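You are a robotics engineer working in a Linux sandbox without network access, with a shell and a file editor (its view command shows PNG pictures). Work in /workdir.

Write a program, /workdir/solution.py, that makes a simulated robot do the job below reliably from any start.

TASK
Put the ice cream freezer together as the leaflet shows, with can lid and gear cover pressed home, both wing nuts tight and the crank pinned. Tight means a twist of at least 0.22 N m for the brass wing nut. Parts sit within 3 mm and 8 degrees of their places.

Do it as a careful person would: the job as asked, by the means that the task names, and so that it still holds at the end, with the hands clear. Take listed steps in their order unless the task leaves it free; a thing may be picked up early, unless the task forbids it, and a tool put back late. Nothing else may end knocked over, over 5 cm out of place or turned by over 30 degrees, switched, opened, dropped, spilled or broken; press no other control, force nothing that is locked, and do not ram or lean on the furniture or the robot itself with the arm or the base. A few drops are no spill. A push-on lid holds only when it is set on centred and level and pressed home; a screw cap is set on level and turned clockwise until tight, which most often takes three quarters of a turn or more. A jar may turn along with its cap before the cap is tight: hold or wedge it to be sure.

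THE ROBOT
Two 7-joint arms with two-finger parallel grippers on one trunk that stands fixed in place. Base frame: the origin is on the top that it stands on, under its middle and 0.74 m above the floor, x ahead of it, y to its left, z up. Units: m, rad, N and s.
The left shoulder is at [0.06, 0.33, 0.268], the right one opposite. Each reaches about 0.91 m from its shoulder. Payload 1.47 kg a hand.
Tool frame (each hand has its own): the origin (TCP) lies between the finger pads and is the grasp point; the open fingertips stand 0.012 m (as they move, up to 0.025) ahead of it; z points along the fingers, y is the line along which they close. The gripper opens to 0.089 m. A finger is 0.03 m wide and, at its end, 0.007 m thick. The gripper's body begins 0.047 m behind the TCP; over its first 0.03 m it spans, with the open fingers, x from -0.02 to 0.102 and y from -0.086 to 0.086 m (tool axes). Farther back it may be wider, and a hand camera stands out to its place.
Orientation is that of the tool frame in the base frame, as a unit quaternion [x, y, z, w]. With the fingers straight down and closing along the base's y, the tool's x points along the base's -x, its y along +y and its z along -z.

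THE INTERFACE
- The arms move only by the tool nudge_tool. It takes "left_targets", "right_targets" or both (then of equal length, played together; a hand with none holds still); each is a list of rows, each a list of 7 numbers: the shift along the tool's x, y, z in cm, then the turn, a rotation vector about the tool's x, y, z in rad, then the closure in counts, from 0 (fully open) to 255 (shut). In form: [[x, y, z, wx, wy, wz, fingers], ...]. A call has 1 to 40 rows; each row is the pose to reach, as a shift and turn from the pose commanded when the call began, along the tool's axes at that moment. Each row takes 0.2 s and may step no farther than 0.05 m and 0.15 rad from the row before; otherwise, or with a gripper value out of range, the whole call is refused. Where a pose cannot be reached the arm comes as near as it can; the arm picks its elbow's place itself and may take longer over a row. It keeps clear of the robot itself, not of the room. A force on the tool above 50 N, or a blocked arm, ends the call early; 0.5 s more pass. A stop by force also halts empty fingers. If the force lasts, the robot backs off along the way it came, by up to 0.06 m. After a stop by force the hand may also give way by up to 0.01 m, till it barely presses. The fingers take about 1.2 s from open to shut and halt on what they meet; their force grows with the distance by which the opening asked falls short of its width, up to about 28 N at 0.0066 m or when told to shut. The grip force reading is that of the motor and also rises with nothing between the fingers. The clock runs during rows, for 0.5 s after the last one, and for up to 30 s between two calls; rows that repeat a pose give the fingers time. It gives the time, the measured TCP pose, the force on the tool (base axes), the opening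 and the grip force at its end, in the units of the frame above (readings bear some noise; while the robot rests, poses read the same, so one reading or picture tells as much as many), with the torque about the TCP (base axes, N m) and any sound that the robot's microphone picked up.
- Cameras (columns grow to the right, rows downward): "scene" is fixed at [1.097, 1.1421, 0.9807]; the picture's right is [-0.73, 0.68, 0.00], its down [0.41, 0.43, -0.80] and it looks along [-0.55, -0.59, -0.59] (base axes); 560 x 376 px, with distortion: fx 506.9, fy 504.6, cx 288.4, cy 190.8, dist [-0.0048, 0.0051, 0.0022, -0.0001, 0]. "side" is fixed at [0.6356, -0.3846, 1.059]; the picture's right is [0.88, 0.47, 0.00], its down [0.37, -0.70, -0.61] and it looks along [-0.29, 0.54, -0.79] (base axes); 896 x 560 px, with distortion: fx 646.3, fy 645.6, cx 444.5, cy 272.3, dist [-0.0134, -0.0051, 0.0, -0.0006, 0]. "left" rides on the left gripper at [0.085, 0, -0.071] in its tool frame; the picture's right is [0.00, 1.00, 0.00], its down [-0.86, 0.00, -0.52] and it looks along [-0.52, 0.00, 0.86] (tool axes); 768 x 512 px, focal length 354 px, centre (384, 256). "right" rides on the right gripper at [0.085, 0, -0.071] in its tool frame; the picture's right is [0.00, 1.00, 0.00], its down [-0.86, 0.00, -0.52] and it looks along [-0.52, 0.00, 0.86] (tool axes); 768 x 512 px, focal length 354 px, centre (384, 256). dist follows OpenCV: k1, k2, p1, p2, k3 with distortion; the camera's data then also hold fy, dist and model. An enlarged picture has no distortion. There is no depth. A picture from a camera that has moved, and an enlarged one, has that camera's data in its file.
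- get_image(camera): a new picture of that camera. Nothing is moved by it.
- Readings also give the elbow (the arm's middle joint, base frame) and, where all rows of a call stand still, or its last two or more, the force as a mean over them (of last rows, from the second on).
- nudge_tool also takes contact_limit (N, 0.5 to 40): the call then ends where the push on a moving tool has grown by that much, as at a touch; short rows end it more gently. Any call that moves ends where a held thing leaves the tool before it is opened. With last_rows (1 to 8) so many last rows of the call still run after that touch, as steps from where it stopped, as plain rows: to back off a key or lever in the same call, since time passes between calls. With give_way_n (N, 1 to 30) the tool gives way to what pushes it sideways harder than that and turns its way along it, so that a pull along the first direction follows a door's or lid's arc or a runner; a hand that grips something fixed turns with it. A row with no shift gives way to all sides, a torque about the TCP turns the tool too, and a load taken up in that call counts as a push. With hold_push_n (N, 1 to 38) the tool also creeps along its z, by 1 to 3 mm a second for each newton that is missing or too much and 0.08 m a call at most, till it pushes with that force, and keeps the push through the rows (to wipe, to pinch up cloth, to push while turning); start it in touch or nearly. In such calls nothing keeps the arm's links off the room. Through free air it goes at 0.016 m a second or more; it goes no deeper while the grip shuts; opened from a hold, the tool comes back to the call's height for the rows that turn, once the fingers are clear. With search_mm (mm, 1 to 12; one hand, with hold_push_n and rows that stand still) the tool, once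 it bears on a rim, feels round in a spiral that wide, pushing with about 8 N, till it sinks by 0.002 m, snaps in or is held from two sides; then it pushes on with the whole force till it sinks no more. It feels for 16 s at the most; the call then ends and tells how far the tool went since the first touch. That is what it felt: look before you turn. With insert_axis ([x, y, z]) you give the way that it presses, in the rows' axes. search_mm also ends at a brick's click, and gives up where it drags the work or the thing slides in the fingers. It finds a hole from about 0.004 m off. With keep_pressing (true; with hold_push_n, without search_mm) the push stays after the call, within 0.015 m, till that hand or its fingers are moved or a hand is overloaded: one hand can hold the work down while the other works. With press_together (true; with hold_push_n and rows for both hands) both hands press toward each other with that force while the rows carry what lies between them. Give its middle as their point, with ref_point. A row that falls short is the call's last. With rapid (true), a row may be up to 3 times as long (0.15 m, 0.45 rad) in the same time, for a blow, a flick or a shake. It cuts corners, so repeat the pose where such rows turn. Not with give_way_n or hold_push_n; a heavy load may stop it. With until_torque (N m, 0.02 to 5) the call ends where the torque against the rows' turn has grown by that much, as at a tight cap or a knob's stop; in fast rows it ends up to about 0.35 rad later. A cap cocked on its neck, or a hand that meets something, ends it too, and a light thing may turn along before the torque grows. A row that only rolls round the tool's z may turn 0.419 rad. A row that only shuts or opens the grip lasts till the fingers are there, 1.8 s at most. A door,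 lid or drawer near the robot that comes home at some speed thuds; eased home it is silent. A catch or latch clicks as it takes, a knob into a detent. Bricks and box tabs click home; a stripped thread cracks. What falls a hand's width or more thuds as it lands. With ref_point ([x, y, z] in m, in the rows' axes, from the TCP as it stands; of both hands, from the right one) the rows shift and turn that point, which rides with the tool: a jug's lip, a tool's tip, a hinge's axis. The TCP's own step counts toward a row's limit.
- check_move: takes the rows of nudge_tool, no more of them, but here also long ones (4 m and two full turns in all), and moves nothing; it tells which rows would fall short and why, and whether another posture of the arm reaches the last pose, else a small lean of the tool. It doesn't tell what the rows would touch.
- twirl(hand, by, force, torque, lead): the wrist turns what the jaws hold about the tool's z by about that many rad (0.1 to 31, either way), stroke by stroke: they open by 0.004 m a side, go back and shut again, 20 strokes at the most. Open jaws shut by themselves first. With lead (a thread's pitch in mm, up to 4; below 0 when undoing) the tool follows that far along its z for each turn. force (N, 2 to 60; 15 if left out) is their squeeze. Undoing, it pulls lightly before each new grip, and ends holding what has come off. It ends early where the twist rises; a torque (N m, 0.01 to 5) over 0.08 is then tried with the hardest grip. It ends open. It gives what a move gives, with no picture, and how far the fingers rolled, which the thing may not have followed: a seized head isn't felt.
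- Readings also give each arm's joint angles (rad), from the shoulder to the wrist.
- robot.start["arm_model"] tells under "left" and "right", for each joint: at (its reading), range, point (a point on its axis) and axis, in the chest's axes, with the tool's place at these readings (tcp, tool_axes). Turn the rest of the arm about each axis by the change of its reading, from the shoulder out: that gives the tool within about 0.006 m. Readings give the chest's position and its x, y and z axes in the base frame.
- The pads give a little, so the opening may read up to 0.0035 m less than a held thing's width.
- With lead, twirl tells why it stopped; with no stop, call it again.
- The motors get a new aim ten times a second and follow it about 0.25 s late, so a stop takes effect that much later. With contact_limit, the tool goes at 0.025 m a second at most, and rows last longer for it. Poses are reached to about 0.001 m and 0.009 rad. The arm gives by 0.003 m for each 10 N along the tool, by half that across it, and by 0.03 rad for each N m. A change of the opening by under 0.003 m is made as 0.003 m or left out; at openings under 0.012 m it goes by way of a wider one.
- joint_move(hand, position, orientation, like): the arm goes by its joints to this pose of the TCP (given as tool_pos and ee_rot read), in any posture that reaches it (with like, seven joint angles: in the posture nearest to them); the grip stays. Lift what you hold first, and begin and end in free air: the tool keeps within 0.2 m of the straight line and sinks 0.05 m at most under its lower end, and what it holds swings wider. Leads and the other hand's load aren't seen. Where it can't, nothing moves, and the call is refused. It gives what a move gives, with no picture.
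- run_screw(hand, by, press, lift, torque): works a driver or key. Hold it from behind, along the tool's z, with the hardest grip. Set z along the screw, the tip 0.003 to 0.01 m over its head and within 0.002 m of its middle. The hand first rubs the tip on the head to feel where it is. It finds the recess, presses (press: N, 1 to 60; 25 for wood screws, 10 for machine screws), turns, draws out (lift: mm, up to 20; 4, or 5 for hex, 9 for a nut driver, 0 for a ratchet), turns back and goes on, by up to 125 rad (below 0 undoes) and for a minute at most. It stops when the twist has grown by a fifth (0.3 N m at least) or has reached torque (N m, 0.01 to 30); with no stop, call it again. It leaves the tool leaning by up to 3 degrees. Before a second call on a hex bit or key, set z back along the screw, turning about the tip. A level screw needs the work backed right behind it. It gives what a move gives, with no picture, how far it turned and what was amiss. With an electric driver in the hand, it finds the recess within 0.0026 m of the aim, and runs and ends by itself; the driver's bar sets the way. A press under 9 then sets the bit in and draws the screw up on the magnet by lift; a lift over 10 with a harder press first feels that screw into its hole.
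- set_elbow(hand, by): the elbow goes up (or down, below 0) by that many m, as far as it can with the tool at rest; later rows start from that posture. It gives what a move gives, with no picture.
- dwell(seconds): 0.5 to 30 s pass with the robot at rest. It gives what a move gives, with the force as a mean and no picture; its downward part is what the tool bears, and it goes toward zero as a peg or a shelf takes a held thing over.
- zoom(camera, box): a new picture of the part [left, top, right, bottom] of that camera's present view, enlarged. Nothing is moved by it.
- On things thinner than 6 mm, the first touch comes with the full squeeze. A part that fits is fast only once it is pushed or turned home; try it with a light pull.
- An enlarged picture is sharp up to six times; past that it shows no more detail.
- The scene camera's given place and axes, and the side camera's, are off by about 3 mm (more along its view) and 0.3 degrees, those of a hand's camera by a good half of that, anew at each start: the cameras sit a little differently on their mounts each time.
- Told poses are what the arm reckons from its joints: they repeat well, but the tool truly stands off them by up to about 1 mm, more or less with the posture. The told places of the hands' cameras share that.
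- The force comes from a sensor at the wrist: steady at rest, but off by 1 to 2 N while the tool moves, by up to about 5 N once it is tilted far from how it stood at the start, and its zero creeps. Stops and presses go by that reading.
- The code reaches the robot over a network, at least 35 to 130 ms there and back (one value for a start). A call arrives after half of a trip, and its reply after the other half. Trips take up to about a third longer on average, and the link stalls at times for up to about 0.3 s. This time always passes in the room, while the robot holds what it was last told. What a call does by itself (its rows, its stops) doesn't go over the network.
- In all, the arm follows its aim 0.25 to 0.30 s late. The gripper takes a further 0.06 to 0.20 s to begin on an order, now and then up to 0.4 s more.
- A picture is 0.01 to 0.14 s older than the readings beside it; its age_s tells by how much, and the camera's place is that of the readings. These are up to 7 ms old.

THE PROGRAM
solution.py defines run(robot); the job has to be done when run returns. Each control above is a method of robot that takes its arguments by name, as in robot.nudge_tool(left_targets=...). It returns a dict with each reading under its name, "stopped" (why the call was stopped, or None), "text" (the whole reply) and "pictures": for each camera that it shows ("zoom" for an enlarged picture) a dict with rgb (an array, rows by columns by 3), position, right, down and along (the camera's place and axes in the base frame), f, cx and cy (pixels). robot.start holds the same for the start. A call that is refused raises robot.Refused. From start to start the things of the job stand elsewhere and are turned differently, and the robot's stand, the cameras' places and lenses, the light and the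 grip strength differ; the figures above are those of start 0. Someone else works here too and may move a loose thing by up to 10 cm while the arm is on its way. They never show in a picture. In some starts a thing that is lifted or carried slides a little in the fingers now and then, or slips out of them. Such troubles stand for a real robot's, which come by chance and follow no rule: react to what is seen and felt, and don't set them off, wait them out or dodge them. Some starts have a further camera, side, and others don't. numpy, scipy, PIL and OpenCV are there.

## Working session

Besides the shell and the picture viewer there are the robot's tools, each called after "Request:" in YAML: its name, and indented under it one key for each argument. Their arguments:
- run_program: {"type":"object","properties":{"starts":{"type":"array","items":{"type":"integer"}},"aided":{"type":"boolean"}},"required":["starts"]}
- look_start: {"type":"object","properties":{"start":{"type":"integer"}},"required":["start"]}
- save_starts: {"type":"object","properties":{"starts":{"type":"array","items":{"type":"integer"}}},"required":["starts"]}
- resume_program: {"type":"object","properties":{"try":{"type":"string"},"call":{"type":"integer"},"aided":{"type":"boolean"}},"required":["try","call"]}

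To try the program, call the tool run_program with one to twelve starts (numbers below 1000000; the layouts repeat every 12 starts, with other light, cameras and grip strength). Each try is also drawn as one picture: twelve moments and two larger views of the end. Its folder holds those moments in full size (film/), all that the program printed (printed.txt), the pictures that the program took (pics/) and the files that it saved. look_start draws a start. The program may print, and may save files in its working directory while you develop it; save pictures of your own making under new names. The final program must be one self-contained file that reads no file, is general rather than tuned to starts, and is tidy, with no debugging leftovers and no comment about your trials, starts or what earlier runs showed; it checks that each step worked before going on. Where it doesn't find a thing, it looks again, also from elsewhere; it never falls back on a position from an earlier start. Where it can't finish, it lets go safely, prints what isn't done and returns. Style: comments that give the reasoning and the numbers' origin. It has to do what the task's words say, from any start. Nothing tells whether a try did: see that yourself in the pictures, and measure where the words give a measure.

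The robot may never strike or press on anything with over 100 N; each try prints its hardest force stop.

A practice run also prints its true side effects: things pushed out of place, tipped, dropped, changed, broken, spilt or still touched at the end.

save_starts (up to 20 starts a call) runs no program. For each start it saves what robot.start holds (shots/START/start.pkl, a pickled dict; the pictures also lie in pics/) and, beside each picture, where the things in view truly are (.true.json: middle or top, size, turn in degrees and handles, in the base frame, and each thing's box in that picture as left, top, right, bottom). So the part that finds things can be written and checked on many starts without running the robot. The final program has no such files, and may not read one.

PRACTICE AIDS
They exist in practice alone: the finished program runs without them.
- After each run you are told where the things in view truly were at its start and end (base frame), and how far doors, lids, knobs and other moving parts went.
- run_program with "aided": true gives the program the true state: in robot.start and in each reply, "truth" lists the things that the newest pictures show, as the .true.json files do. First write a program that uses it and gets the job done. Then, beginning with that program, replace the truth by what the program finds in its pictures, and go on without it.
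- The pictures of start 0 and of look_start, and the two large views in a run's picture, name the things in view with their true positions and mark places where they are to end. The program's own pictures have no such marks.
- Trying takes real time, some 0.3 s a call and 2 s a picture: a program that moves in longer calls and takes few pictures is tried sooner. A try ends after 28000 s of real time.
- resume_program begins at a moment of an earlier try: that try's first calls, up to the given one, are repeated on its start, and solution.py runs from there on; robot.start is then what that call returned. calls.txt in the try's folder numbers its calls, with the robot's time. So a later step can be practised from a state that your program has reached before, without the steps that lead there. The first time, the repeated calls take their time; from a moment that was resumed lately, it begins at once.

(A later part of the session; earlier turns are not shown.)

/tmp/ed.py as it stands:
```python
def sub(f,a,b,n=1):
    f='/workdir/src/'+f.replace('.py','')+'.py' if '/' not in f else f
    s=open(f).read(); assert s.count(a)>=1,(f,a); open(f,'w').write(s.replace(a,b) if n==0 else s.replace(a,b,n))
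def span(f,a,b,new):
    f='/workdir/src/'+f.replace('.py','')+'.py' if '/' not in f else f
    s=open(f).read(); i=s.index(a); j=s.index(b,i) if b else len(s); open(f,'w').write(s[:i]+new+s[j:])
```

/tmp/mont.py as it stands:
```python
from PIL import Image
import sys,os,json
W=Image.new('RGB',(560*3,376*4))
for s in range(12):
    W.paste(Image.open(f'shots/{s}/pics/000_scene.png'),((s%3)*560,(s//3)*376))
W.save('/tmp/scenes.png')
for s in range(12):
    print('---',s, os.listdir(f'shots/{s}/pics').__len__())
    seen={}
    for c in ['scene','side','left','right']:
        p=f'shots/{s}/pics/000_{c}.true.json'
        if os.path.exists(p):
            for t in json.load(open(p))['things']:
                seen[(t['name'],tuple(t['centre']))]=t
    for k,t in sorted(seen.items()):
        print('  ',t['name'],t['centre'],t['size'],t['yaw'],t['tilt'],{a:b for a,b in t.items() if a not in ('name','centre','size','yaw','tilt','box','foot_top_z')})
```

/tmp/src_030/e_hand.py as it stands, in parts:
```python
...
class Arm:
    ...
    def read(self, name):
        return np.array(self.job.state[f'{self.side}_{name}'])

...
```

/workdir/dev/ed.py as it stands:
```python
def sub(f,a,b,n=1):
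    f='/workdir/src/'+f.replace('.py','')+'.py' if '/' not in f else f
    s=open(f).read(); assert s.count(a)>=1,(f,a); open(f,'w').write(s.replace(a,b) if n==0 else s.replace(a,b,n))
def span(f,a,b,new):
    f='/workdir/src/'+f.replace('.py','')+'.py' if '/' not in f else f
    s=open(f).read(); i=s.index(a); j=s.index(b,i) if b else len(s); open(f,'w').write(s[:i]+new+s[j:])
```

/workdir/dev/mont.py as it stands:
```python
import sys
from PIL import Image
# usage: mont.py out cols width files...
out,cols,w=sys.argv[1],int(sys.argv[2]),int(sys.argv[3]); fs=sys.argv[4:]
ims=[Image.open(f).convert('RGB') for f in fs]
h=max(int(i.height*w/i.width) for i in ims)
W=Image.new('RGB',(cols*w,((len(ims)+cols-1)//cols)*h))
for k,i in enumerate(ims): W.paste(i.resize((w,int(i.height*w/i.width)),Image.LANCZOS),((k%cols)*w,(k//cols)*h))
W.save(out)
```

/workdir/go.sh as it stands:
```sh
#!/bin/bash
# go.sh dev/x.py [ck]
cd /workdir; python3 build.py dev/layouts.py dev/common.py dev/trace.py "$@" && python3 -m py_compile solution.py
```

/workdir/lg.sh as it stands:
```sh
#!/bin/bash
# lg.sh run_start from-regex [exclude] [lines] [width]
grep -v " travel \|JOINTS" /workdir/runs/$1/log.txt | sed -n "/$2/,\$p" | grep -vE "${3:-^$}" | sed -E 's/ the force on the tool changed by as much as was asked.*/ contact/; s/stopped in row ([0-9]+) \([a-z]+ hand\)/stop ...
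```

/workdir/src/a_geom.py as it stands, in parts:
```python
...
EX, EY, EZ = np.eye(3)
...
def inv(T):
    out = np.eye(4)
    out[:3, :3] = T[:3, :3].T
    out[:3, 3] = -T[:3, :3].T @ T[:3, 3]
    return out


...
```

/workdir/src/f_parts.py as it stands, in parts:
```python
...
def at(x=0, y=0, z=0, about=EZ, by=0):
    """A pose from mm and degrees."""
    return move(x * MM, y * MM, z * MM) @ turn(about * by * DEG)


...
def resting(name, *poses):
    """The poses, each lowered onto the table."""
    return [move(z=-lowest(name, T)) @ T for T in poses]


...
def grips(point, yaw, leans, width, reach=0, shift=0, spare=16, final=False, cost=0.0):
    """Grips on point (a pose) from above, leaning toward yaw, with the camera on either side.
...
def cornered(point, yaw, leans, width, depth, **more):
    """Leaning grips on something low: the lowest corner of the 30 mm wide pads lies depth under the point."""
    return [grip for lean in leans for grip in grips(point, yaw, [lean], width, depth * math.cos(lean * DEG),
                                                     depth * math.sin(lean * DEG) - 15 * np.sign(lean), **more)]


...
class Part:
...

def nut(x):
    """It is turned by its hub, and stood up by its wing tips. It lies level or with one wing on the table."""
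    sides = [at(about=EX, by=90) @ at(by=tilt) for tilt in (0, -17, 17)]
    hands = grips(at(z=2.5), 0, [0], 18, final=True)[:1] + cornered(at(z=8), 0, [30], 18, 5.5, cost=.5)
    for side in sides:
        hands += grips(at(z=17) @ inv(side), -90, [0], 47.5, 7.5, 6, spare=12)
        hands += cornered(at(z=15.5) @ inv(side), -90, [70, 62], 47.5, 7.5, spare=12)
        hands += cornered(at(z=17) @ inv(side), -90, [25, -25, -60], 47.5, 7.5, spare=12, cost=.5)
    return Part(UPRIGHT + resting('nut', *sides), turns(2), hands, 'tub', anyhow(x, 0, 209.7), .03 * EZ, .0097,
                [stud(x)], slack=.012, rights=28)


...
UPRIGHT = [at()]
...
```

Request:
resume_program:
  try: "runs/031_start46"
  call: 220

```text
start 46: the program ran to its end; ended at 617 s after 134 calls; force stops 0; side effects: none; picture: runs/033_start46/film.png
truly, at the start (base frame, m): ice cream tub middle [0.27, 0.251, 0.11], turned 90.0 degrees; cream can middle [0.153, 0.036, 0.078], turned 16.0 degrees; ice cream dasher middle [0.341, 0.009, 0.032], turned -109.0 degrees; gear frame middle [0.265, 0.463, 0.016], turned 90.0 degrees; bevel gear middle [0.204, 0.619, 0.013], turned -176.0 degrees; freezer crank middle [0.337, 0.496, 0.013], turned 95.0 degrees; crank pin middle [0.335, 0.642, 0.02], turned 142.0 degrees; cream can lid middle [0.19, -0.153, 0.014], turned -92.0 degrees; brass wing nut middle [0.429, 0.464, 0.009], turned 95.0 degrees; brass wing nut middle [0.435, 0.297, 0.009], turned 26.0 degrees; gear cover middle [0.076, 0.532, 0.018], turned 148.0 degrees; leaflet middle [-0.1, 0.588, 0.133], turned 86.0 degrees
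truly, at the end (base frame, m): ice cream tub middle [0.288, 0.219, 0.11], turned 89.0 degrees; cream can middle [0.288, 0.218, 0.102], turned 45.0 degrees; ice cream dasher middle [0.288, 0.219, 0.131], turned 44.0 degrees; gear frame middle [0.288, 0.271, 0.216], turned 89.0 degrees; bevel gear middle [0.204, 0.619, 0.013], turned -176.0 degrees; freezer crank middle [0.337, 0.496, 0.013], turned 95.0 degrees; crank pin middle [0.335, 0.642, 0.02], turned 142.0 degrees; cream can lid middle [0.288, 0.218, 0.184], turned -33.0 degrees; brass wing nut middle [0.182, 0.219, 0.222], turned 164.0 degrees; brass wing nut middle [0.428, 0.366, 0.007], turned 11.0 degrees; gear cover middle [0.076, 0.532, 0.018], turned 148.0 degrees; pin block middle [0.382, 0.57, 0.014], turned 90.0 degrees
the nut 2 is not where it was; trying again
no hand can take the nut 2 to its place; trying again
no hand can take the nut 2 to its place; trying again
no hand can take the nut 2 to its place; trying again
no hand can take the nut 2 to its place; trying again
no hand can take the nut 2 to its place; trying again
no hand can take the nut 2 to its place; trying again
no hand can take the nut 2 to its place; trying again
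no hand can take the nut 2 to its place; trying again
no hand can take the nut 2 to its place; trying again
no hand can take the nut 2 to its place; trying again
no hand can take the nut 2 to its place; trying again
no hand can take the nut 2 to its place; trying again
no hand can take the nut 2 to its place; trying again
no hand can take the nut 2 to its place; trying again
no hand can take the nut 2 to its place; trying again
no hand can take the nut 2 to its place; trying again
no hand can take the nut 2 to its place; trying again
no hand can take the nut 2 to its place; trying again
no hand can take the nut 2 to its place; trying again
no hand can take the nut 2 to its place; trying again
no hand can take the nut 2 to its place; trying again
no hand can take the nut 2 to its place; trying again
no hand can take the nut 2 to its place; trying again
END the nut 2 cannot be fitted
```

```bash
cd /workdir && grep -E "stroke|screw nut|RESULT|examine|PLAN" runs/033_start46/log.txt | sed -E 's/ +/ /g; s/\{.hold.*\}//' | cut -c1-130 | head -44; python3 dev/mont.py /tmp/m.jpg 1 900 $(ls runs/033_start46/f0*_nut.jpg | tail -1)
```

```text
PLAN nut 1 cost 6.6 left grip 0 stop False 1.1s
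250 t=435.7 stroke l [181.7 216.7 244.5] F [-1. -0.1 2.9] M [0.1 0. 0.02] w=17.9  
 fit#10 screw nut n=1 q=[0.84] d= [-0.06 0.06 -0.22] r= [ 0.02 -0.02 3.76]
256 t=446.9 stroke l [181.9 216.7 243.4] F [-1.4 1.4 3.2] M [ 0. -0.02 0.04] w=16.8  
 fit#11 screw nut n=1 q=[0.74] d= [-0.05 -0.14 0.25] r= [-0.05 -0.09 17.89]
262 t=457.2 stroke l [182.1 216.7 242.9] F [-0.9 1.5 3.5] M [ 0.03 -0.03 0.05] w=16.8  
 fit#12 screw nut n=1 q=[0.71] d= [-0.05 0.14 -0.18] r= [-0.09 -0.07 0.6 ]
268 t=467.8 stroke l [181.7 217.1 242.4] F [-0.2 0.9 0.7] M [ 0.03 -0.07 0. ] w=16.8  
 fit#13 screw nut n=1 q=[0.74] d= [-0.03 0.09 -0.17] r= [-0.1 -0.05 -0.09]
274 t=478.0 stroke l [182. 217.1 241.7] F [-0.2 0.4 0.4] M [ 0.02 -0.05 0.03] w=16.8  
 fit#14 screw nut n=1 q=[0.69] d= [ 0.09 0.16 -0.15] r= [-0.1 -0.09 0.34]
280 t=489.6 stroke l [181.8 217.4 241.5] F [0.4 0.6 0.1] M [-0.02 0. 0.02] w=16.8  
 fit#15 screw nut n=1 q=[0.76] d= [-0.08 0.29 -0.11] r= [-0.08 -0.09 -0.13]
286 t=500.2 stroke l [181.6 217.9 240.6] F [-1.8 1.7 3.6] M [ 0.04 -0.1 0.04] w=16.8  
 fit#16 screw nut n=1 q=[0.71] d= [-0.12 0.43 -0.31] r= [-0.11 -0.11 0.36]
292 t=511.1 stroke l [181.8 217.9 239.9] F [-1.1 1.6 3. ] M [-0.04 -0.04 0.04] w=16.8  
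 fit#17 screw nut n=1 q=[0.71] d= [-0.13 0.18 0.08] r= [-0.02 -0.1 0.55]
298 t=521.5 stroke l [181.8 218.1 239.7] F [-0.4 1.2 0. ] M [-0.21 -0.05 0.04] w=16.8  
 fit#18 screw nut n=1 q=[0.73] d= [-0.04 0.15 -0.2 ] r= [-0.07 -0.1 0.34]
304 t=535.2 stroke l [181.7 218.4 238.7] F [-1.2 1.1 2.9] M [-0.17 -0.06 -0.02] w=16.8  
 fit#19 screw nut n=1 q=[0.73] d= [ 0.04 0.32 -0.12] r= [-0.07 -0.06 0.05]
310 t=549.2 stroke l [181.9 218.7 237.9] F [-1.7 1.5 2.8] M [-0.24 -0.11 -0.01] w=16.8  
 fit#20 screw nut n=1 q=[0.67] d= [-0.21 0.14 -0.38] r= [-0.03 -0.09 0.07]
316 t=563.3 stroke l [181.9 218.8 237.1] F [ 1.3 -0.9 2.6] M [-0.03 -0.09 0.05] w=16.8  
 fit#21 screw nut n=1 q=[0.71] d= [0.09 0.15 0.49] r= [-0.06 -0.06 0.17]
322 t=572.9 stroke l [181.5 218.9 237.5] F [-0.5 0.6 0.5] M [-0.16 -0.09 -0.13] w=16.8  stopped in row 5 (left hand): the torque g
323 t=574.1 stroke l [181.5 218.9 237.5] F [-0.6 0.4 0.3] M [-0.02 -0.07 0.16] w=16.8 
324 t=575.3 stroke l [181.5 218.9 237.5] F [-0.4 -0.2 0.1] M [ 0.05 -0.03 0.14] w=16.8 
325 t=576.5 stroke l [181.5 218.9 237.5] F [-1.2 0.3 0.3] M [-0.1 -0.18 0.23] w=16.4 
326 t=577.7 stroke l [181.5 218.8 237.5] F [-1.1 0.1 0.4] M [ 0. -0.09 0.21] w=16.8 
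327 t=579.0 stroke l [181.5 218.8 237.5] F [-0.5 0.1 0.3] M [ 0. -0.04 0.32] w=16.8 
328 t=580.2 stroke l [181.5 218.8 237.5] F [-0.3 -0.3 0. ] M [0.07 0.06 0.29] w=16.8 
329 t=581.4 stroke l [181.5 218.8 237.5] F [-0.9 0.4 0. ] M [-0.05 -0.05 0.29] w=17.2 
330 t=582.6 stroke l [181.5 218.8 237.5] F [-1.2 0. 0.3] M [-0.07 -0.18 0.41] w=17.2 
 fit#22 screw nut n=1 q=[0.62] d= [-0.26 0.1 0.24] r= [ 0.06 -0.06 1.36]
RESULT nut 1 in tub [-106.6 1.9 210.1] [ 0. -0.1 -15.4] t=588 wall 340 cpu 8 mem 202
PLAN nut 2 cost 9.2 left grip 32 stop [436. 298. 0.] 3.4s
 fit#26 examine nut n=2 q=[0.16 0.19] d= [-0.91 2.38 -0.28] r= [-0.1 -0.01 9.1 ]
 fit#27 examine nut n=2 q=[0.41 0.7 ] d= [-0.4 1.97 -2.09] r= [26.82 18.65 14.32]
PLAN nut 2 NONE 1.3s
PLAN nut 2 NONE 1.3s
PLAN nut 2 NONE 1.3s
PLAN nut 2 NONE 1.3s
PLAN nut 2 NONE 1.3s
```

View /tmp/m.jpg

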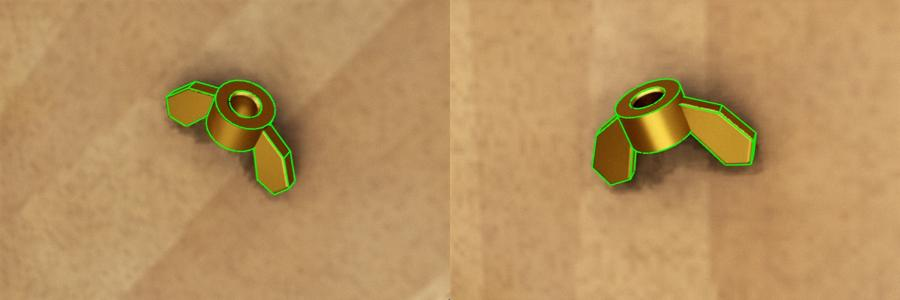

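```bash
cd /workdir && python3 - <<'E'
exec(open('/tmp/ed.py').read())
span('f_parts','def nut(x):',"    return Part(UPRIGHT + resting('nut'",'''def nut(x):
    """It is turned by its hub, and stood up by its wing tips. It lies level, or with one or both wings on the table."""
    sides = [at(about=EX, by=90) @ at(by=tilt) for tilt in (0, -17, 17)] + [at(about=EX, by=119)]
    hands = grips(at(z=2.5), 0, [0], 18, final=True)[:1] + cornered(at(z=8), 0, [30], 18, 5.5, cost=.5)
    for side, depth in zip(sides, (7.5, 7.5, 7.5, 4.2)):
        hands += grips(at(z=17) @ inv(side), -90, [0], 47.5, depth, 6, spare=12)
        hands += cornered(at(z=15.5) @ inv(side), -90, [70, 62], 47.5, max(depth, 4.9), spare=12)
        hands += cornered(at(z=17) @ inv(side), -90, [25, -25, -60], 47.5, depth, spare=12, cost=.5)
''')
E
./go.sh; python3 dev/mc.py drop all 0 2 4 > /tmp/o1 2>&1 & python3 dev/mc.py drop all 1 3 6 > /tmp/o2 2>&1; wait; cat /tmp/o1 /tmp/o2 | cut -c1-200
```

```text
0 can ok rest0 tub290 foot240 l0 6s 
0 dasher ok rest0 tub239 foot466 l3 7s 
0 lid ok rest0 tub446 foot281 l0 2s 
0 frame ok rest0 tub180 foot224 l1 7s 
0 nut 1 ok rest4 tub160 foot247 r44 l0 13s 
0 nut 2 ok rest3 tub140 foot374 r32 l0 7s 
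0 gear ok rest0 tub333 foot451 l0 3s 
0 cover ok rest0 tub437 foot394 l0 3s 
0 crank ok rest1 tub225 foot390 l26 l11 l1 26s 
0 pin ok rest0 tub113 foot328 l3 4s 
2 can ok rest1 tub266 foot348 r7 r1 26s 
2 dasher ok rest0 tub179 foot411 l2 5s 
2 lid ok rest0 tub221 foot379 r0 23s 
2 frame ok rest0 tub222 foot200 l2 3s 
2 nut 1 ok rest1 tub241 foot478 r3 l0 8s 
2 nut 2 ok rest0 tub119 foot382 l20 l0 10s 
2 gear ok rest0 tub134 foot365 l1 l0 22s 
2 cover ok rest1 tub156 foot284 l8 r0 32s 
2 crank ok rest2 tub209 foot351 l8 l4 l1 29s 
2 pin ok rest1 tub247 foot202 l12 l6 11s 
4 can ok rest0 tub215 foot338 l0 7s 
4 dasher ok rest0 tub173 foot416 l2 5s 
4 lid ok rest0 tub168 foot389 r0 7s 
4 frame ok rest0 tub189 foot191 l5 3s 
4 nut 1 ok rest1 tub198 foot434 l40 r3 r0 82s 
4 nut 2 ok rest0 tub190 foot428 r0 3s 
4 gear ok rest0 tub289 foot161 l1 l0 16s 
4 cover ok rest1 tub250 foot367 l8 l0 10s 
4 crank ok rest1 tub159 foot200 l11 l0 6s 
4 pin ok rest0 tub317 foot242 l1 8s 
1 can ok rest0 tub171 foot239 l1 5s 
1 dasher ok rest0 tub166 foot362 l8 l3 13s 
1 lid ok rest0 tub228 foot161 l3 l0 24s 
1 frame ok rest0 tub231 foot215 l0 2s 
1 nut 1 ok rest0 tub144 foot334 l20 l0 10s 
1 nut 2 ok rest2 tub168 foot353 l24 l15 l0 23s 
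1 gear ok rest0 tub520 foot453 l0 4s 
1 cover ok rest0 tub365 foot475 l0 3s 
1 crank ok rest2 tub192 foot393 l19 l5 l1 19s 
1 pin ok rest0 tub228 foot297 l1 5s 
3 can ok rest0 tub196 foot241 r1 6s 
3 dasher ok rest0 tub217 foot410 r3 5s 
3 lid ok rest0 tub417 foot199 r3 r0 24s 
3 frame ok rest0 tub185 foot182 l2 3s 
3 nut 1 ok rest0 tub243 foot509 r0 3s 
3 nut 2 ok rest0 tub166 foot424 l20 l0 12s 
3 gear ok rest0 tub144 foot168 l4 r0 30s 
3 cover ok rest1 tub410 foot409 l8 l0 12s 
3 crank FAIL rest0 tub119 foot244 0.4s 0.3s 0.3s 0.3s 0.3s 0.3s 0.3s 27s {'PRINT no hand can take the crank to its place': 24}
3 pin ok rest0 tub322 foot181 l3 7s 
6 can ok rest0 tub326 foot245 r1 5s 
6 dasher ok rest0 tub193 foot320 r2 5s 
6 lid ok rest0 tub317 foot248 l3 l0 30s 
6 frame ok rest0 tub182 foot290 r1 l0 5s {'PRINT FAKE: row not reached right [-0.958 -0.043  1.73   1.832  0.044  1.302 -2.994]': 1, 'PRINT FAKE: row not reached right [-1.25  -0.128  1.991  1.774  0.
6 nut 1 ok rest1 tub128 foot535 r43 r0 14s 
6 nut 2 ok rest1 tub126 foot396 r13 r3 l0 61s 
6 gear ok rest1 tub246 foot627 l8 r0 16s 
6 cover ok rest0 tub149 foot437 l1 l0 15s 
6 crank ok rest1 tub227 foot604 r14 l13 l1 33s 
6 pin ok rest1 tub125 foot380 l12 l8 11s 
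```

```bash
cd /workdir && ./go.sh && cat sum.sh
```

```text
#!/bin/bash
for d in /workdir/runs/$1*; do echo "=== $d"; grep -E "${2:-RESULT|SHORT|PLAN|PRINT|JOINTS|REFUSED|heard|left the tool}" $d/log.txt | sed -E 's/F \[.*\] w=/w=/' | cut -c1-${3:-170}; tail -n 1 $d/log.txt | cut -c1-120; done
```

Request:
run_program:
  starts: [48,49,50,51,52,53,54,55,56,57]

```text
start 48: the program ran to its end; ended at 1329 s after 800 calls; force stops 0; side effects: none; picture: runs/034_start48/film.png
truly, at the start (base frame, m): ice cream tub middle [0.242, 0.261, 0.11], turned 90.0 degrees; cream can middle [0.042, 0.171, 0.078], turned 103.0 degrees; ice cream dasher middle [0.411, 0.138, 0.032], turned -89.0 degrees; gear frame middle [0.265, 0.463, 0.016], turned 90.0 degrees; bevel gear middle [0.39, 0.649, 0.013], turned -170.0 degrees; freezer crank middle [0.381, 0.489, 0.013], turned 78.0 degrees; crank pin middle [0.186, 0.603, 0.02], turned 10.0 degrees; cream can lid middle [0.333, -0.172, 0.014], turned 166.0 degrees; brass wing nut middle [0.321, 0.106, 0.009], turned -39.0 degrees; brass wing nut middle [0.48, 0.41, 0.009], turned -79.0 degrees; gear cover middle [0.186, 0.696, 0.018], turned 83.0 degrees; pin block middle [0.382, 0.57, 0.014], turned 90.0 degrees
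truly, at the end (base frame, m): ice cream tub middle [0.276, 0.245, 0.11], turned 103.0 degrees; cream can middle [0.277, 0.245, 0.102], turned 173.0 degrees; ice cream dasher middle [0.277, 0.244, 0.131], turned 57.0 degrees; gear frame middle [0.264, 0.296, 0.216], turned 103.0 degrees; bevel gear middle [0.276, 0.244, 0.223], turned 81.0 degrees; freezer crank middle [0.246, 0.378, 0.18], turned 103.0 degrees; crank pin middle [0.248, 0.366, 0.225], turned 84.0 degrees; cream can lid middle [0.277, 0.245, 0.184], turned -152.0 degrees; brass wing nut middle [0.38, 0.267, 0.222], turned 179.0 degrees; brass wing nut middle [0.173, 0.221, 0.222], turned -35.0 degrees; gear cover middle [0.276, 0.244, 0.244], turned -29.0 degrees; pin block middle [0.382, 0.57, 0.014], turned 90.0 degrees
the nut 1 lies otherwise than was thought; trying again
the robot refuses a call: it found no way there; nothing moved; trying again
the pin is not where it was; trying again
the freezer is put together

start 49: the program ran to its end; ended at 1812 s after 1050 calls; force stops 0; side effects: none; picture: runs/034_start49/film.png
truly, at the start (base frame, m): ice cream tub middle [0.251, 0.315, 0.11], turned 90.0 degrees; cream can middle [0.201, 0.135, 0.078], turned 95.0 degrees; ice cream dasher middle [0.348, 0.043, 0.032], turned -110.0 degrees; gear frame middle [0.215, 0.513, 0.016], turned 90.0 degrees; bevel gear middle [0.09, 0.683, 0.013], turned 26.0 degrees; freezer crank middle [0.383, 0.546, 0.013], turned 100.0 degrees; crank pin middle [0.175, 0.675, 0.02], turned -75.0 degrees; cream can lid middle [0.038, 0.156, 0.014], turned 78.0 degrees; brass wing nut middle [0.411, 0.23, 0.009], turned -115.0 degrees; brass wing nut middle [0.414, 0.444, 0.009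], turned -165.0 degrees; gear cover middle [0.401, 0.724, 0.018], turned 91.0 degrees; leaflet middle [-0.121, 0.594, 0.133], turned 86.0 degrees
truly, at the end (base frame, m): ice cream tub middle [0.285, 0.3, 0.11], turned 115.0 degrees; cream can middle [0.287, 0.299, 0.102], turned 119.0 degrees; ice cream dasher middle [0.286, 0.299, 0.131], turned -49.0 degrees; gear frame middle [0.264, 0.347, 0.216], turned 114.0 degrees; bevel gear middle [0.286, 0.299, 0.223], turned -41.0 degrees; freezer crank middle [0.23, 0.424, 0.18], turned 114.0 degrees; crank pin middle [0.234, 0.414, 0.225], turned -110.0 degrees; cream can lid middle [0.287, 0.299, 0.184], turned 77.0 degrees; brass wing nut middle [0.189, 0.255, 0.222], turned -22.0 degrees; brass wing nut middle [0.382, 0.343, 0.222], turned -154.0 degrees; gear cover middle [0.286, 0.299, 0.244], turned 26.0 degrees; pin block middle [0.332, 0.62, 0.014], turned 90.0 degrees
the dasher does not go home; trying again
the dasher cannot be made out in the hand; trying again
the dasher is not where it was; trying again
the frame is not where it was; trying again
the nut 1 is not where it was; trying again
the fingers miss the nut 1; trying again
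the nut 1 is not where it was; trying again
the nut 1 is not where it was; trying again
the nut 1 is not where it was; trying again
the nut 1 is not where it was; trying again
the nut 1 is not where it was; trying again
the robot refuses a call: it found no way there; nothing moved; trying again
the nut 1 is not where it was; trying again
the nut 2 lies otherwise than was thought; trying again
the freezer is put together

start 50: the program ran to its end; ended at 1324 s after 786 calls; force stops 0; side effects: none; picture: runs/034_start50/film.png
truly, at the start (base frame, m): ice cream tub middle [0.282, 0.266, 0.11], turned 91.0 degrees; cream can middle [0.205, 0.083, 0.078], turned -49.0 degrees; ice cream dasher middle [0.363, 0.015, 0.032], turned -92.0 degrees; gear frame middle [0.265, 0.463, 0.016], turned 90.0 degrees; bevel gear middle [0.453, 0.343, 0.013], turned -68.0 degrees; freezer crank middle [0.392, 0.508, 0.013], turned 97.0 degrees; crank pin middle [0.149, 0.633, 0.02], turned -37.0 degrees; cream can lid middle [0.214, -0.168, 0.014], turned 123.0 degrees; brass wing nut middle [0.428, 0.131, 0.009], turned -88.0 degrees; brass wing nut middle [0.487, 0.192, 0.009], turned 137.0 degrees; gear cover middle [0.399, 0.644, 0.018], turned -179.0 degrees; pin block middle [0.382, 0.57, 0.014], turned 90.0 degrees
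truly, at the end (base frame, m): ice cream tub middle [0.297, 0.23, 0.11], turned 92.0 degrees; cream can middle [0.297, 0.23, 0.102], turned -108.0 degrees; ice cream dasher middle [0.297, 0.229, 0.131], turned -44.0 degrees; gear frame middle [0.296, 0.283, 0.216], turned 92.0 degrees; bevel gear middle [0.298, 0.229, 0.223], turned -96.0 degrees; freezer crank middle [0.293, 0.367, 0.18], turned 92.0 degrees; crank pin middle [0.294, 0.355, 0.225], turned -95.0 degrees; cream can lid middle [0.297, 0.23, 0.184], turned -147.0 degrees; brass wing nut middle [0.403, 0.232, 0.222], turned 64.0 degrees; brass wing nut middle [0.191, 0.226, 0.222], turned -106.0 degrees; gear cover middle [0.297, 0.23, 0.244], turned 124.0 degrees; pin block middle [0.382, 0.57, 0.014], turned 90.0 degrees; leaflet middle [-0.041, 0.667, 0.133], turned 71.0 degrees
the frame is not where it was; trying again
the nut 1 lies otherwise than was thought; trying again
the fingers miss the nut 2; trying again
the nut 2 is not where it was; trying again
the freezer is put together

start 51: the program ran to its end; ended at 1199 s after 726 calls; force stops 0; side effects: none; picture: runs/034_start51/film.png
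truly, at the start (base frame, m): ice cream tub middle [0.275, 0.259, 0.11], turned 86.0 degrees; cream can middle [0.239, 0.057, 0.078], turned 87.0 degrees; ice cream dasher middle [0.353, -0.011, 0.032], turned -98.0 degrees; gear frame middle [0.265, 0.463, 0.016], turned 90.0 degrees; bevel gear middle [0.105, 0.596, 0.013], turned -121.0 degrees; freezer crank middle [0.344, 0.477, 0.013], turned 105.0 degrees; crank pin middle [0.165, 0.572, 0.02], turned -59.0 degrees; cream can lid middle [0.213, -0.093, 0.014], turned -77.0 degrees; brass wing nut middle [0.461, 0.126, 0.009], turned 89.0 degrees; brass wing nut middle [0.458, 0.293, 0.009], turned -94.0 degrees; gear cover middle [0.219, 0.668, 0.018], turned -160.0 degrees; leaflet middle [-0.06, 0.633, 0.133], turned 93.0 degrees
truly, at the end (base frame, m): ice cream tub middle [0.3, 0.235, 0.11], turned 88.0 degrees; cream can middle [0.301, 0.234, 0.102], turned 85.0 degrees; ice cream dasher middle [0.301, 0.233, 0.131], turned 74.0 degrees; gear frame middle [0.303, 0.286, 0.216], turned 88.0 degrees; bevel gear middle [0.301, 0.233, 0.223], turned 147.0 degrees; freezer crank middle [0.305, 0.371, 0.18], turned 88.0 degrees; crank pin middle [0.306, 0.36, 0.225], turned -121.0 degrees; cream can lid middle [0.301, 0.234, 0.184], turned -50.0 degrees; brass wing nut middle [0.406, 0.23, 0.222], turned -163.0 degrees; brass wing nut middle [0.194, 0.238, 0.222], turned -167.0 degrees; gear cover middle [0.301, 0.233, 0.244], turned 110.0 degrees; pin block middle [0.382, 0.57, 0.014], turned 90.0 degrees
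the freezer is put together

start 52: the program ran to its end; ended at 1526 s after 879 calls; force stops 0; side effects: none; picture: runs/034_start52/film.png
truly, at the start (base frame, m): ice cream tub middle [0.25, 0.247, 0.11], turned 87.0 degrees; cream can middle [0.052, 0.118, 0.078], turned 180.0 degrees; ice cream dasher middle [0.358, 0.017, 0.032], turned -92.0 degrees; gear frame middle [0.265, 0.463, 0.016], turned 90.0 degrees; bevel gear middle [0.085, 0.567, 0.013], turned -111.0 degrees; freezer crank middle [0.33, 0.496, 0.013], turned 81.0 degrees; crank pin middle [0.265, 0.645, 0.02], turned -178.0 degrees; cream can lid middle [0.24, -0.113, 0.014], turned -13.0 degrees; brass wing nut middle [0.426, 0.227, 0.009], turned 82.0 degrees; brass wing nut middle [0.463, 0.36, 0.009], turned -44.0 degrees; gear cover middle [0.46, 0.479, 0.018], turned 141.0 degrees; pin block middle [0.382, 0.57, 0.014], turned 90.0 degrees
truly, at the end (base frame, m): ice cream tub middle [0.265, 0.21, 0.11], turned 99.0 degrees; cream can middle [0.265, 0.208, 0.102], turned 158.0 degrees; ice cream dasher middle [0.266, 0.208, 0.131], turned -36.0 degrees; gear frame middle [0.257, 0.261, 0.216], turned 99.0 degrees; bevel gear middle [0.265, 0.208, 0.223], turned 151.0 degrees; freezer crank middle [0.243, 0.345, 0.18], turned 99.0 degrees; crank pin middle [0.245, 0.333, 0.225], turned 131.0 degrees; cream can lid middle [0.265, 0.208, 0.184], turned 26.0 degrees; brass wing nut middle [0.37, 0.225, 0.222], turned 178.0 degrees; brass wing nut middle [0.16, 0.192, 0.222], turned -178.0 degrees; gear cover middle [0.265, 0.209, 0.244], turned 59.0 degrees; pin block middle [0.382, 0.57, 0.014], turned 90.0 degrees
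the nut 1 lies otherwise than was thought; trying again
the nut 1 lies otherwise than was thought; trying again
the fingers miss the nut 1; trying again
the nut 1 is not where it was; trying again
the nut 1 is not where it was; trying again
the crank does not go home; trying again
the freezer is put together

start 53: the program ran to its end; ended at 1358 s after 812 calls; force stops 0; side effects: none; picture: runs/034_start53/film.png
truly, at the start (base frame, m): ice cream tub middle [0.269, 0.263, 0.11], turned 88.0 degrees; cream can middle [0.16, 0.041, 0.078], turned 87.0 degrees; ice cream dasher middle [0.343, -0.035, 0.032], turned -95.0 degrees; gear frame middle [0.262, 0.461, 0.016], turned 90.0 degrees; bevel gear middle [0.107, 0.63, 0.013], turned 72.0 degrees; freezer crank middle [0.343, 0.492, 0.013], turned 99.0 degrees; crank pin middle [0.167, 0.585, 0.02], turned 32.0 degrees; cream can lid middle [0.15, -0.105, 0.014], turned -108.0 degrees; brass wing nut middle [0.442, 0.353, 0.009], turned -74.0 degrees; brass wing nut middle [0.355, 0.651, 0.009], turned 135.0 degrees; gear cover middle [0.235, 0.611, 0.018], turned 106.0 degrees; leaflet middle [-0.088, 0.607, 0.133], turned 86.0 degrees
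truly, at the end (base frame, m): ice cream tub middle [0.272, 0.225, 0.11], turned 100.0 degrees; cream can middle [0.273, 0.223, 0.102], turned 127.0 degrees; ice cream dasher middle [0.274, 0.223, 0.131], turned 56.0 degrees; gear frame middle [0.264, 0.276, 0.216], turned 100.0 degrees; bevel gear middle [0.273, 0.223, 0.223], turned -37.0 degrees; freezer crank middle [0.249, 0.359, 0.18], turned 100.0 degrees; crank pin middle [0.251, 0.348, 0.225], turned 13.0 degrees; cream can lid middle [0.273, 0.223, 0.184], turned -38.0 degrees; brass wing nut middle [0.377, 0.241, 0.222], turned 174.0 degrees; brass wing nut middle [0.168, 0.205, 0.222], turned 22.0 degrees; gear cover middle [0.273, 0.223, 0.244], turned 26.0 degrees; pin block middle [0.382, 0.57, 0.014], turned 90.0 degrees
the nut 2 lies otherwise than was thought; trying again
the fingers miss the nut 2; trying again
the nut 2 is not where it was; trying again
the freezer is put together

start 54: the program ran to its end; ended at 844 s after 449 calls; force stops 0; side effects: none; picture: runs/034_start54/film.png
truly, at the start (base frame, m): ice cream tub middle [0.388, 0.039, 0.11], turned 40.0 degrees; cream can middle [0.134, 0.143, 0.078], turned 47.0 degrees; ice cream dasher middle [0.282, -0.201, 0.032], turned -130.0 degrees; gear frame middle [0.485, 0.259, 0.016], turned 40.0 degrees; bevel gear middle [0.701, 0.127, 0.013], turned 118.0 degrees; freezer crank middle [0.587, 0.242, 0.013], turned 64.0 degrees; crank pin middle [0.672, 0.308, 0.02], turned -136.0 degrees; cream can lid middle [0.133, -0.072, 0.014], turned -104.0 degrees; brass wing nut middle [0.483, -0.105, 0.009], turned -97.0 degrees; brass wing nut middle [0.422, -0.185, 0.009], turned -52.0 degrees;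 gear cover middle [0.629, 0.382, 0.018], turned 4.0 degrees; leaflet middle [0.322, 0.54, 0.133], turned 45.0 degrees
truly, at the end (base frame, m): ice cream tub middle [0.388, 0.039, 0.11], turned 40.0 degrees; cream can middle [0.388, 0.037, 0.102], turned 27.0 degrees; ice cream dasher middle [0.387, 0.037, 0.131], turned 175.0 degrees; gear frame middle [0.427, 0.072, 0.216], turned 40.0 degrees; bevel gear middle [0.701, 0.127, 0.013], turned 118.0 degrees; freezer crank middle [0.587, 0.242, 0.013], turned 64.0 degrees; crank pin middle [0.672, 0.308, 0.02], turned -136.0 degrees; cream can lid middle [0.388, 0.037, 0.184], turned -57.0 degrees; brass wing nut middle [0.43, -0.072, 0.009], turned -105.0 degrees; brass wing nut middle [0.319, 0.119, 0.222], turned 83.0 degrees; gear cover middle [0.629, 0.382, 0.018], turned 4.0 degrees; leaflet middle [0.322, 0.54, 0.133], turned 45.0 degrees
the lid is not where it was; trying again
the nut 2 is not where it was; trying again
no hand can take the nut 2 to its place; trying again
no hand can take the nut 2 to its place; trying again
no hand can take the nut 2 to its place; trying again
no hand can take the nut 2 to its place; trying again
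no hand can take the nut 2 to its place; trying again
no hand can take the nut 2 to its place; trying again
no hand can take the nut 2 to its place; trying again
no hand can take the nut 2 to its place; trying again
no hand can take the nut 2 to its place; trying again
no hand can take the nut 2 to its place; trying again
no hand can take the nut 2 to its place; trying again
no hand can take the nut 2 to its place; trying again
no hand can take the nut 2 to its place; trying again
no hand can take the nut 2 to its place; trying again
no hand can take the nut 2 to its place; trying again
no hand can take the nut 2 to its place; trying again
no hand can take the nut 2 to its place; trying again
no hand can take the nut 2 to its place; trying again
no hand can take the nut 2 to its place; trying again
no hand can take the nut 2 to its place; trying again
no hand can take the nut 2 to its place; trying again
no hand can take the nut 2 to its place; trying again
no hand can take the nut 2 to its place; trying again
the nut 2 cannot be fitted; not fitted: nut 2, gear, cover, crank, pin

start 55: the program ran to its end; ended at 1437 s after 845 calls; force stops 0; side effects: none; picture: runs/034_start55/film.png
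truly, at the start (base frame, m): ice cream tub middle [0.27, 0.251, 0.11], turned 90.0 degrees; cream can middle [0.165, 0.066, 0.078], turned 6.0 degrees; ice cream dasher middle [0.377, 0.034, 0.032], turned -77.0 degrees; gear frame middle [0.266, 0.451, 0.016], turned 91.0 degrees; bevel gear middle [0.175, 0.64, 0.013], turned 49.0 degrees; freezer crank middle [0.401, 0.502, 0.013], turned 87.0 degrees; crank pin middle [0.473, 0.339, 0.02], turned -175.0 degrees; cream can lid middle [0.234, -0.084, 0.014], turned 75.0 degrees; brass wing nut middle [0.447, 0.209, 0.009], turned 6.0 degrees; brass wing nut middle [0.427, 0.262, 0.009], turned 28.0 degrees; gear cover middle [0.295, 0.648, 0.018], turned 112.0 degrees; leaflet middle [-0.011, 0.695, 0.133], turned 83.0 degrees
truly, at the end (base frame, m): ice cream tub middle [0.279, 0.212, 0.11], turned 89.0 degrees; cream can middle [0.279, 0.21, 0.102], turned 36.0 degrees; ice cream dasher middle [0.279, 0.21, 0.131], turned 74.0 degrees; gear frame middle [0.28, 0.264, 0.216], turned 89.0 degrees; bevel gear middle [0.279, 0.211, 0.223], turned -73.0 degrees; freezer crank middle [0.281, 0.349, 0.18], turned 89.0 degrees; crank pin middle [0.282, 0.337, 0.225], turned -19.0 degrees; cream can lid middle [0.279, 0.21, 0.184], turned 142.0 degrees; brass wing nut middle [0.173, 0.212, 0.222], turned -119.0 degrees; brass wing nut middle [0.385, 0.209, 0.222], turned 71.0 degrees; gear cover middle [0.279, 0.211, 0.244], turned 22.0 degrees; pin block middle [0.382, 0.57, 0.014], turned 90.0 degrees; leaflet middle [-0.011, 0.695, 0.133], turned 83.0 degrees
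the nut 1 is not where it was; trying again
the fingers miss the nut 1; trying again
the nut 1 is not where it was; trying again
the pin is not where it was; trying again
the freezer is put together

start 56: the program ran to its end; ended at 1226 s after 728 calls; force stops 0; side effects: none; picture: runs/034_start56/film.png
truly, at the start (base frame, m): ice cream tub middle [0.257, 0.237, 0.11], turned 87.0 degrees; cream can middle [0.204, 0.06, 0.078], turned -13.0 degrees; ice cream dasher middle [0.388, 0.01, 0.032], turned -74.0 degrees; gear frame middle [0.223, 0.467, 0.016], turned 88.0 degrees; bevel gear middle [0.273, 0.622, 0.013], turned -25.0 degrees; freezer crank middle [0.305, 0.49, 0.013], turned 79.0 degrees; crank pin middle [0.419, 0.265, 0.02], turned 90.0 degrees; cream can lid middle [0.108, -0.117, 0.014], turned -68.0 degrees; brass wing nut middle [0.419, 0.443, 0.009], turned 133.0 degrees; brass wing nut middle [0.462, 0.152, 0.009], turned 164.0 degrees; gear cover middle [0.179, 0.683, 0.018], turned -9.0 degrees; leaflet middle [-0.069, 0.62, 0.133], turned 103.0 degrees
truly, at the end (base frame, m): ice cream tub middle [0.275, 0.202, 0.11], turned 87.0 degrees; cream can middle [0.276, 0.2, 0.102], turned -15.0 degrees; ice cream dasher middle [0.275, 0.2, 0.131], turned -137.0 degrees; gear frame middle [0.277, 0.253, 0.216], turned 87.0 degrees; bevel gear middle [0.275, 0.2, 0.223], turned -88.0 degrees; freezer crank middle [0.282, 0.337, 0.18], turned 87.0 degrees; crank pin middle [0.282, 0.326, 0.225], turned 116.0 degrees; cream can lid middle [0.276, 0.2, 0.184], turned -69.0 degrees; brass wing nut middle [0.169, 0.206, 0.222], turned -108.0 degrees; brass wing nut middle [0.381, 0.195, 0.222], turned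 -170.0 degrees; gear cover middle [0.275, 0.2, 0.244], turned -102.0 degrees; pin block middle [0.382, 0.57, 0.014], turned 90.0 degrees
the nut 1 lies otherwise than was thought; trying again
the freezer is put together

start 57: the program ran to its end; ended at 613 s after 304 calls; force stops 0; side effects: ic nut0 on the floor; picture: runs/034_start57/film.png
truly, at the start (base frame, m): ice cream tub middle [0.467, 0.173, 0.11], turned 48.0 degrees; cream can middle [0.238, 0.233, 0.078], turned 130.0 degrees; ice cream dasher middle [0.339, -0.077, 0.032], turned -132.0 degrees; gear frame middle [0.585, 0.352, 0.016], turned 45.0 degrees; bevel gear middle [0.76, 0.518, 0.013], turned 117.0 degrees; freezer crank middle [0.688, 0.286, 0.013], turned 49.0 degrees; crank pin middle [0.67, 0.446, 0.02], turned 57.0 degrees; cream can lid middle [0.219, 0.045, 0.014], turned 127.0 degrees; brass wing nut middle [0.529, 0.006, 0.009], turned -175.0 degrees; brass wing nut middle [0.473, -0.067, 0.009], turned 118.0 degrees; gear cover middle [0.634, 0.589, 0.018], turned 0.0 degrees; leaflet middle [0.363, 0.657, 0.133], turned 45.0 degrees
truly, at the end (base frame, m): ice cream tub middle [0.467, 0.173, 0.11], turned 48.0 degrees; cream can middle [0.466, 0.171, 0.102], turned 28.0 degrees; ice cream dasher middle [0.466, 0.171, 0.131], turned -177.0 degrees; gear frame middle [0.502, 0.211, 0.216], turned 48.0 degrees; bevel gear middle [0.76, 0.518, 0.013], turned 117.0 degrees; freezer crank middle [0.688, 0.286, 0.013], turned 49.0 degrees; crank pin middle [0.67, 0.446, 0.02], turned 57.0 degrees; cream can lid middle [0.466, 0.171, 0.184], turned 176.0 degrees; brass wing nut middle [0.855, -0.234, -0.733], turned 173.0 degrees; brass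 wing nut middle [0.473, -0.067, 0.009], turned 118.0 degrees; gear cover middle [0.634, 0.589, 0.018], turned 0.0 degrees; leaflet middle [0.363, 0.657, 0.133], turned 45.0 degrees
the left arm was stopped on its way: stopped (left hand): the arm was blocked (upper arm on something outside); the commanded pose is now the measured one; trying again
the left arm was stopped on its way: stopped (left hand): the arm was blocked (upper arm on something outside); the commanded pose is now the measured one; trying again
the left arm was stopped on its way: stopped (left hand): the arm was blocked (upper arm on something outside); the commanded pose is now the measured one; trying again
the left arm was stopped on its way: stopped (left hand): the arm was blocked (upper arm on something outside); the commanded pose is now the measured one; trying again
the nut 1 lies otherwise than was thought; trying again
the fingers miss the nut 1; trying again
the nut 1 lies otherwise than was thought; trying again
the fingers miss the nut 1; trying again
the fingers miss the nut 1; trying again
no hand can take the nut 1 to its place; trying again
no hand can take the nut 1 to its place; trying again
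no hand can take the nut 1 to its place; trying again
no hand can take the nut 1 to its place; trying again
no hand can take the nut 1 to its place; trying again
no hand can take the nut 1 to its place; trying again
no hand can take the nut 1 to its place; trying again
no hand can take the nut 1 to its place; trying again
no hand can take the nut 1 to its place; trying again
no hand can take the nut 1 to its place; trying again
no hand can take the nut 1 to its place; trying again
no hand can take the nut 1 to its place; trying again
no hand can take the nut 1 to its place; trying again
no hand can take the nut 1 to its place; trying again
no hand can take the nut 1 to its place; trying again
no hand can take the nut 1 to its place; trying again
no hand can take the nut 1 to its place; trying again
no hand can take the nut 1 to its place; trying again
the nut 1 cannot be fitted; not fitted: nut 1, nut 2, gear, cover, crank, pin
```

```bash
cd /workdir; for s in 48 49 50 51 52 53 54 55 56 57; do echo "$s: $(sed -n '/INSTALL nut 1/,/INSTALL gear/p' runs/034_start$s/log.txt | grep -E '^PLAN|^PRINT|^RESULT' | sed -E 's/PLAN nut . cost ([0-9.]+) (.)[a-z]+ grip ([0-9]+) stop (False|\[.* ([-0-9.]+) *\]).*/\2\3>\5/; s/PRINT.*(otherwise|miss|not where|refuses|no hand|blocked|cannot).*/[\1]/; s/RESULT.*/|/; s/PLAN.*NONE.*/-/' | uniq | head -30 | tr '\n' ' ')"; done
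```

```text
48: l27>0. [otherwise] l44>0. l0> [refuses] | r43>0. l0> | 
49: l40>9. r15>0. [not where] r10>9. r44>0. [miss] l43>0. [not where] r27>0. [not where] l0> [not where] [refuses] [not where] | l27>0. [otherwise] l43>0. l0> | 
50: r27>0. [otherwise] l43>0. r0> | r4>9. r15>0. [miss] l15>0. [not where] r0> | 
51: l40>13. l44>0. l0> | r3>0. l0> | 
52: l27>0. [otherwise] l39>9. l3>0. [otherwise] l35>9. l27>0. [miss] l32>0. [not where] l27>0. l0> [not where] l0> | l43>0. l0> | 
53: l43>0. l0> | l15>0. [otherwise] l4>9. l27>0. [miss] l33>9. [not where] l24>9. l15>0. l0> | 
54: l3>0. r0> | r40>9. [not where] - [no hand] - [no hand] - [no hand] - [no hand] - [no hand] - [no hand] - [no hand] - [no hand] - [no hand] - [no hand] - [no hand] - [no hand] - 
55: l43>0. r0> [not where] r47>9. r15>0. [miss] l15>0. [not where] r0> | r43>0. r0> | 
56: l27>0. [otherwise] l43>0. r0> | r3>0. r0> | 
57: l24>9. [otherwise] l46>9. r27>0. [miss] l27>0. [otherwise] l27>0. [miss] r27>0. [miss] - [no hand] - [no hand] - [no hand] - [no hand] - [no hand] - [no hand] - [no hand] - [no hand] - [no hand] - 
```

```bash
cd /workdir && ./lg.sh 034_start53 "INSTALL nut 2" "release|sight [lr]" 30 150;  ./lg.sh 034_start57 "INSTALL nut 1" "release|sight [lr]" 14 250
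```

```text
#### INSTALL nut 2
PLAN nut 2 cost 11.0 left grip 15 stop [443. 353. 0.] 3.3s
385 t=621.6 jaws l [167.5 205.2 308.8] F [0.1 0.2 0.2] Mz 0. w=59.2 
 fit#79 locate nut n=1 q=[0.47] d= [0.5 0.73 0.33] r= [0.15 -0.03 3.16]
 fit#80 locate nut n=1 q=[0.72] d= [0.85 0.86 -0.28] r= [-15.68 -4.2 3.13]
PRINT the nut 2 lies otherwise than was thought; trying again
392 t=636.3 recover l [433. 351.1 144.7] F [0. 0.2 -0.1] Mz 0. w=59.2 cl15 
PLAN nut 2 cost 14.8 left grip 4 stop [450. 343. 9.] 41.2s
393 t=667.1 jaws l [433. 351. 144.7] F [0. 0.2 0.] Mz 0.01 w=59.2 
 fit#81 locate nut n=1 q=[0.88] d= [-0.62 -0.39 0.24] r= [0.08 -0.3 -0.37]
398 t=674.5 fetch l [432.1 349.6 59.2] F [0. 0.1 0.3] Mz 0.01 w=59.2 
 fit#82 locate nut n=1 q=[0.83] d= [0.06 -0.18 0.63] r= [-0.04 -0.23 -0.12]
401 t=678.1 fetch l [432.6 349.8 24.9] F [0.1 0.3 0.3] Mz 0.02 w=59.2 cl6 
402 t=680.1 jaws l [432.5 349.8 25.] F [0.1 0.3 0.4] Mz 0.01 w=47.9 
403 t=681.7 lift l [432.5 350.1 64.9] F [0.3 0. -0.1] Mz 0.01 w=47.9 
 fit#83 rate nut n=1 q=[0.73] d= [0.01 0.07 0.04] r= [0.36 -0.15 0.18]
 fit#84 rate nut n=1 q=[0.72] d= [0.01 0.07 0.06] r= [0.26 -0.22 0.15]
 fit#85 rate nut n=1 q=[0.72] d= [0.08 0.02 -0.08] r= [0.45 -0.04 0.15]
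 fit#86 rate nut n=1 q=[0.71] d= [0.09 0.03 -0.09] r= [0.43 -0.04 0.16]
407 t=688.3 lay l [437.8 363.1 30.5] F [0.1 0.2 -0.1] Mz 0.01 w=47.9 cl8 
408 t=690.5 lay l [438.1 363. 25.1] F [-0.2 0.2 0.7] Mz 0.01 w=47.9 cl3 stop8: contact
409 t=691.7 jaws l [438. 363. 25.] F [-0.2 0.2 0.3] Mz 0. w=59.2 
 fit#87 locate nut n=1 q=[0.48] d= [2.64 1.64 -0.14] r= [0.11 0.1 -1.03]
 fit#88 locate nut n=1 q=[0.82] d= [2.46 1.28 -0.19] r= [-8.8 13.95 -0.39]
PLAN nut 2 cost 8.9 left grip 27 stop [446. 355. 0.] 3.6s
414 t=700.2 jaws l [437.2 362.6 95.3] F [-0.1 0.2 -0.1] Mz 0.01 w=59.2 
 fit#89 locate nut n=1 q=[0.77] d= [-0.09 -0.11 -0.33] r= [0.17 -0.18 -0.15]
418 t=706.7 fetch l [439.3 364.6 58.7] F [-0.1 0.1 0.] Mz 0.01 w=59.2 
 fit#90 locate nut n=1 q=[0.76] d= [0.05 -0.16 -0.49] r= [0.22 -0.04 -0.06]
421 t=710.4 fetch l [440. 364.6 24.5] F [0. 0.2 0.1] Mz 0.02 w=59.2 cl6 
#### INSTALL nut 1
PLAN nut 1 cost 11.4 left grip 24 stop [524. -5. 9.] 17.5s
228 t=424.8 jaws l [497. 205.6 308.2] F [0.5 -0.1 -0.2] Mz -0.02 w=59.2 
 fit#53 locate nut n=1 q=[0.4] d= [-0.31 -0.9 0.14] r= [-0.1 0.14 -1.77]
 fit#54 locate nut n=1 q=[0.74] d= [-1.04 0.65 -1.25] r= [-1.14 16.05 1.]
PRINT the nut 1 lies otherwise than was thought; trying again
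PLAN nut 1 cost 11.0 left grip 46 stop [523. -4. 9.] 56.0s
233 t=461.1 jaws l [531.4 -15. 91.9] F [0.5 -0.1 -0.2] Mz 0.03 w=59.2 
 fit#55 locate nut n=1 q=[0.74] d= [0.14 -0.51 -0.45] r= [0.01 -0.04 0.1]
237 t=464.9 fetch l [529.4 -6.4 61.5] F [0.4 -0.5 0.2] Mz -0.01 w=59.2 
 fit#56 locate nut n=1 q=[0.76] d= [-0.17 0.27 -0.51] r= [-0.04 -0.04 -0.02]
240 t=468.6 fetch l [529.1 -3.5 26.3] F [0.6 -0.3 0.] Mz 0. w=59.2 cl6 
241 t=470.4 jaws l [529.1 -3.6 26.4] F [0.6 0. 0.4] Mz 0. w=48.1 
242 t=471.8 lift l [529.4 -3.9 66.9] F [0.5 -0.2 -0.6] Mz 0. w=48.1 
```

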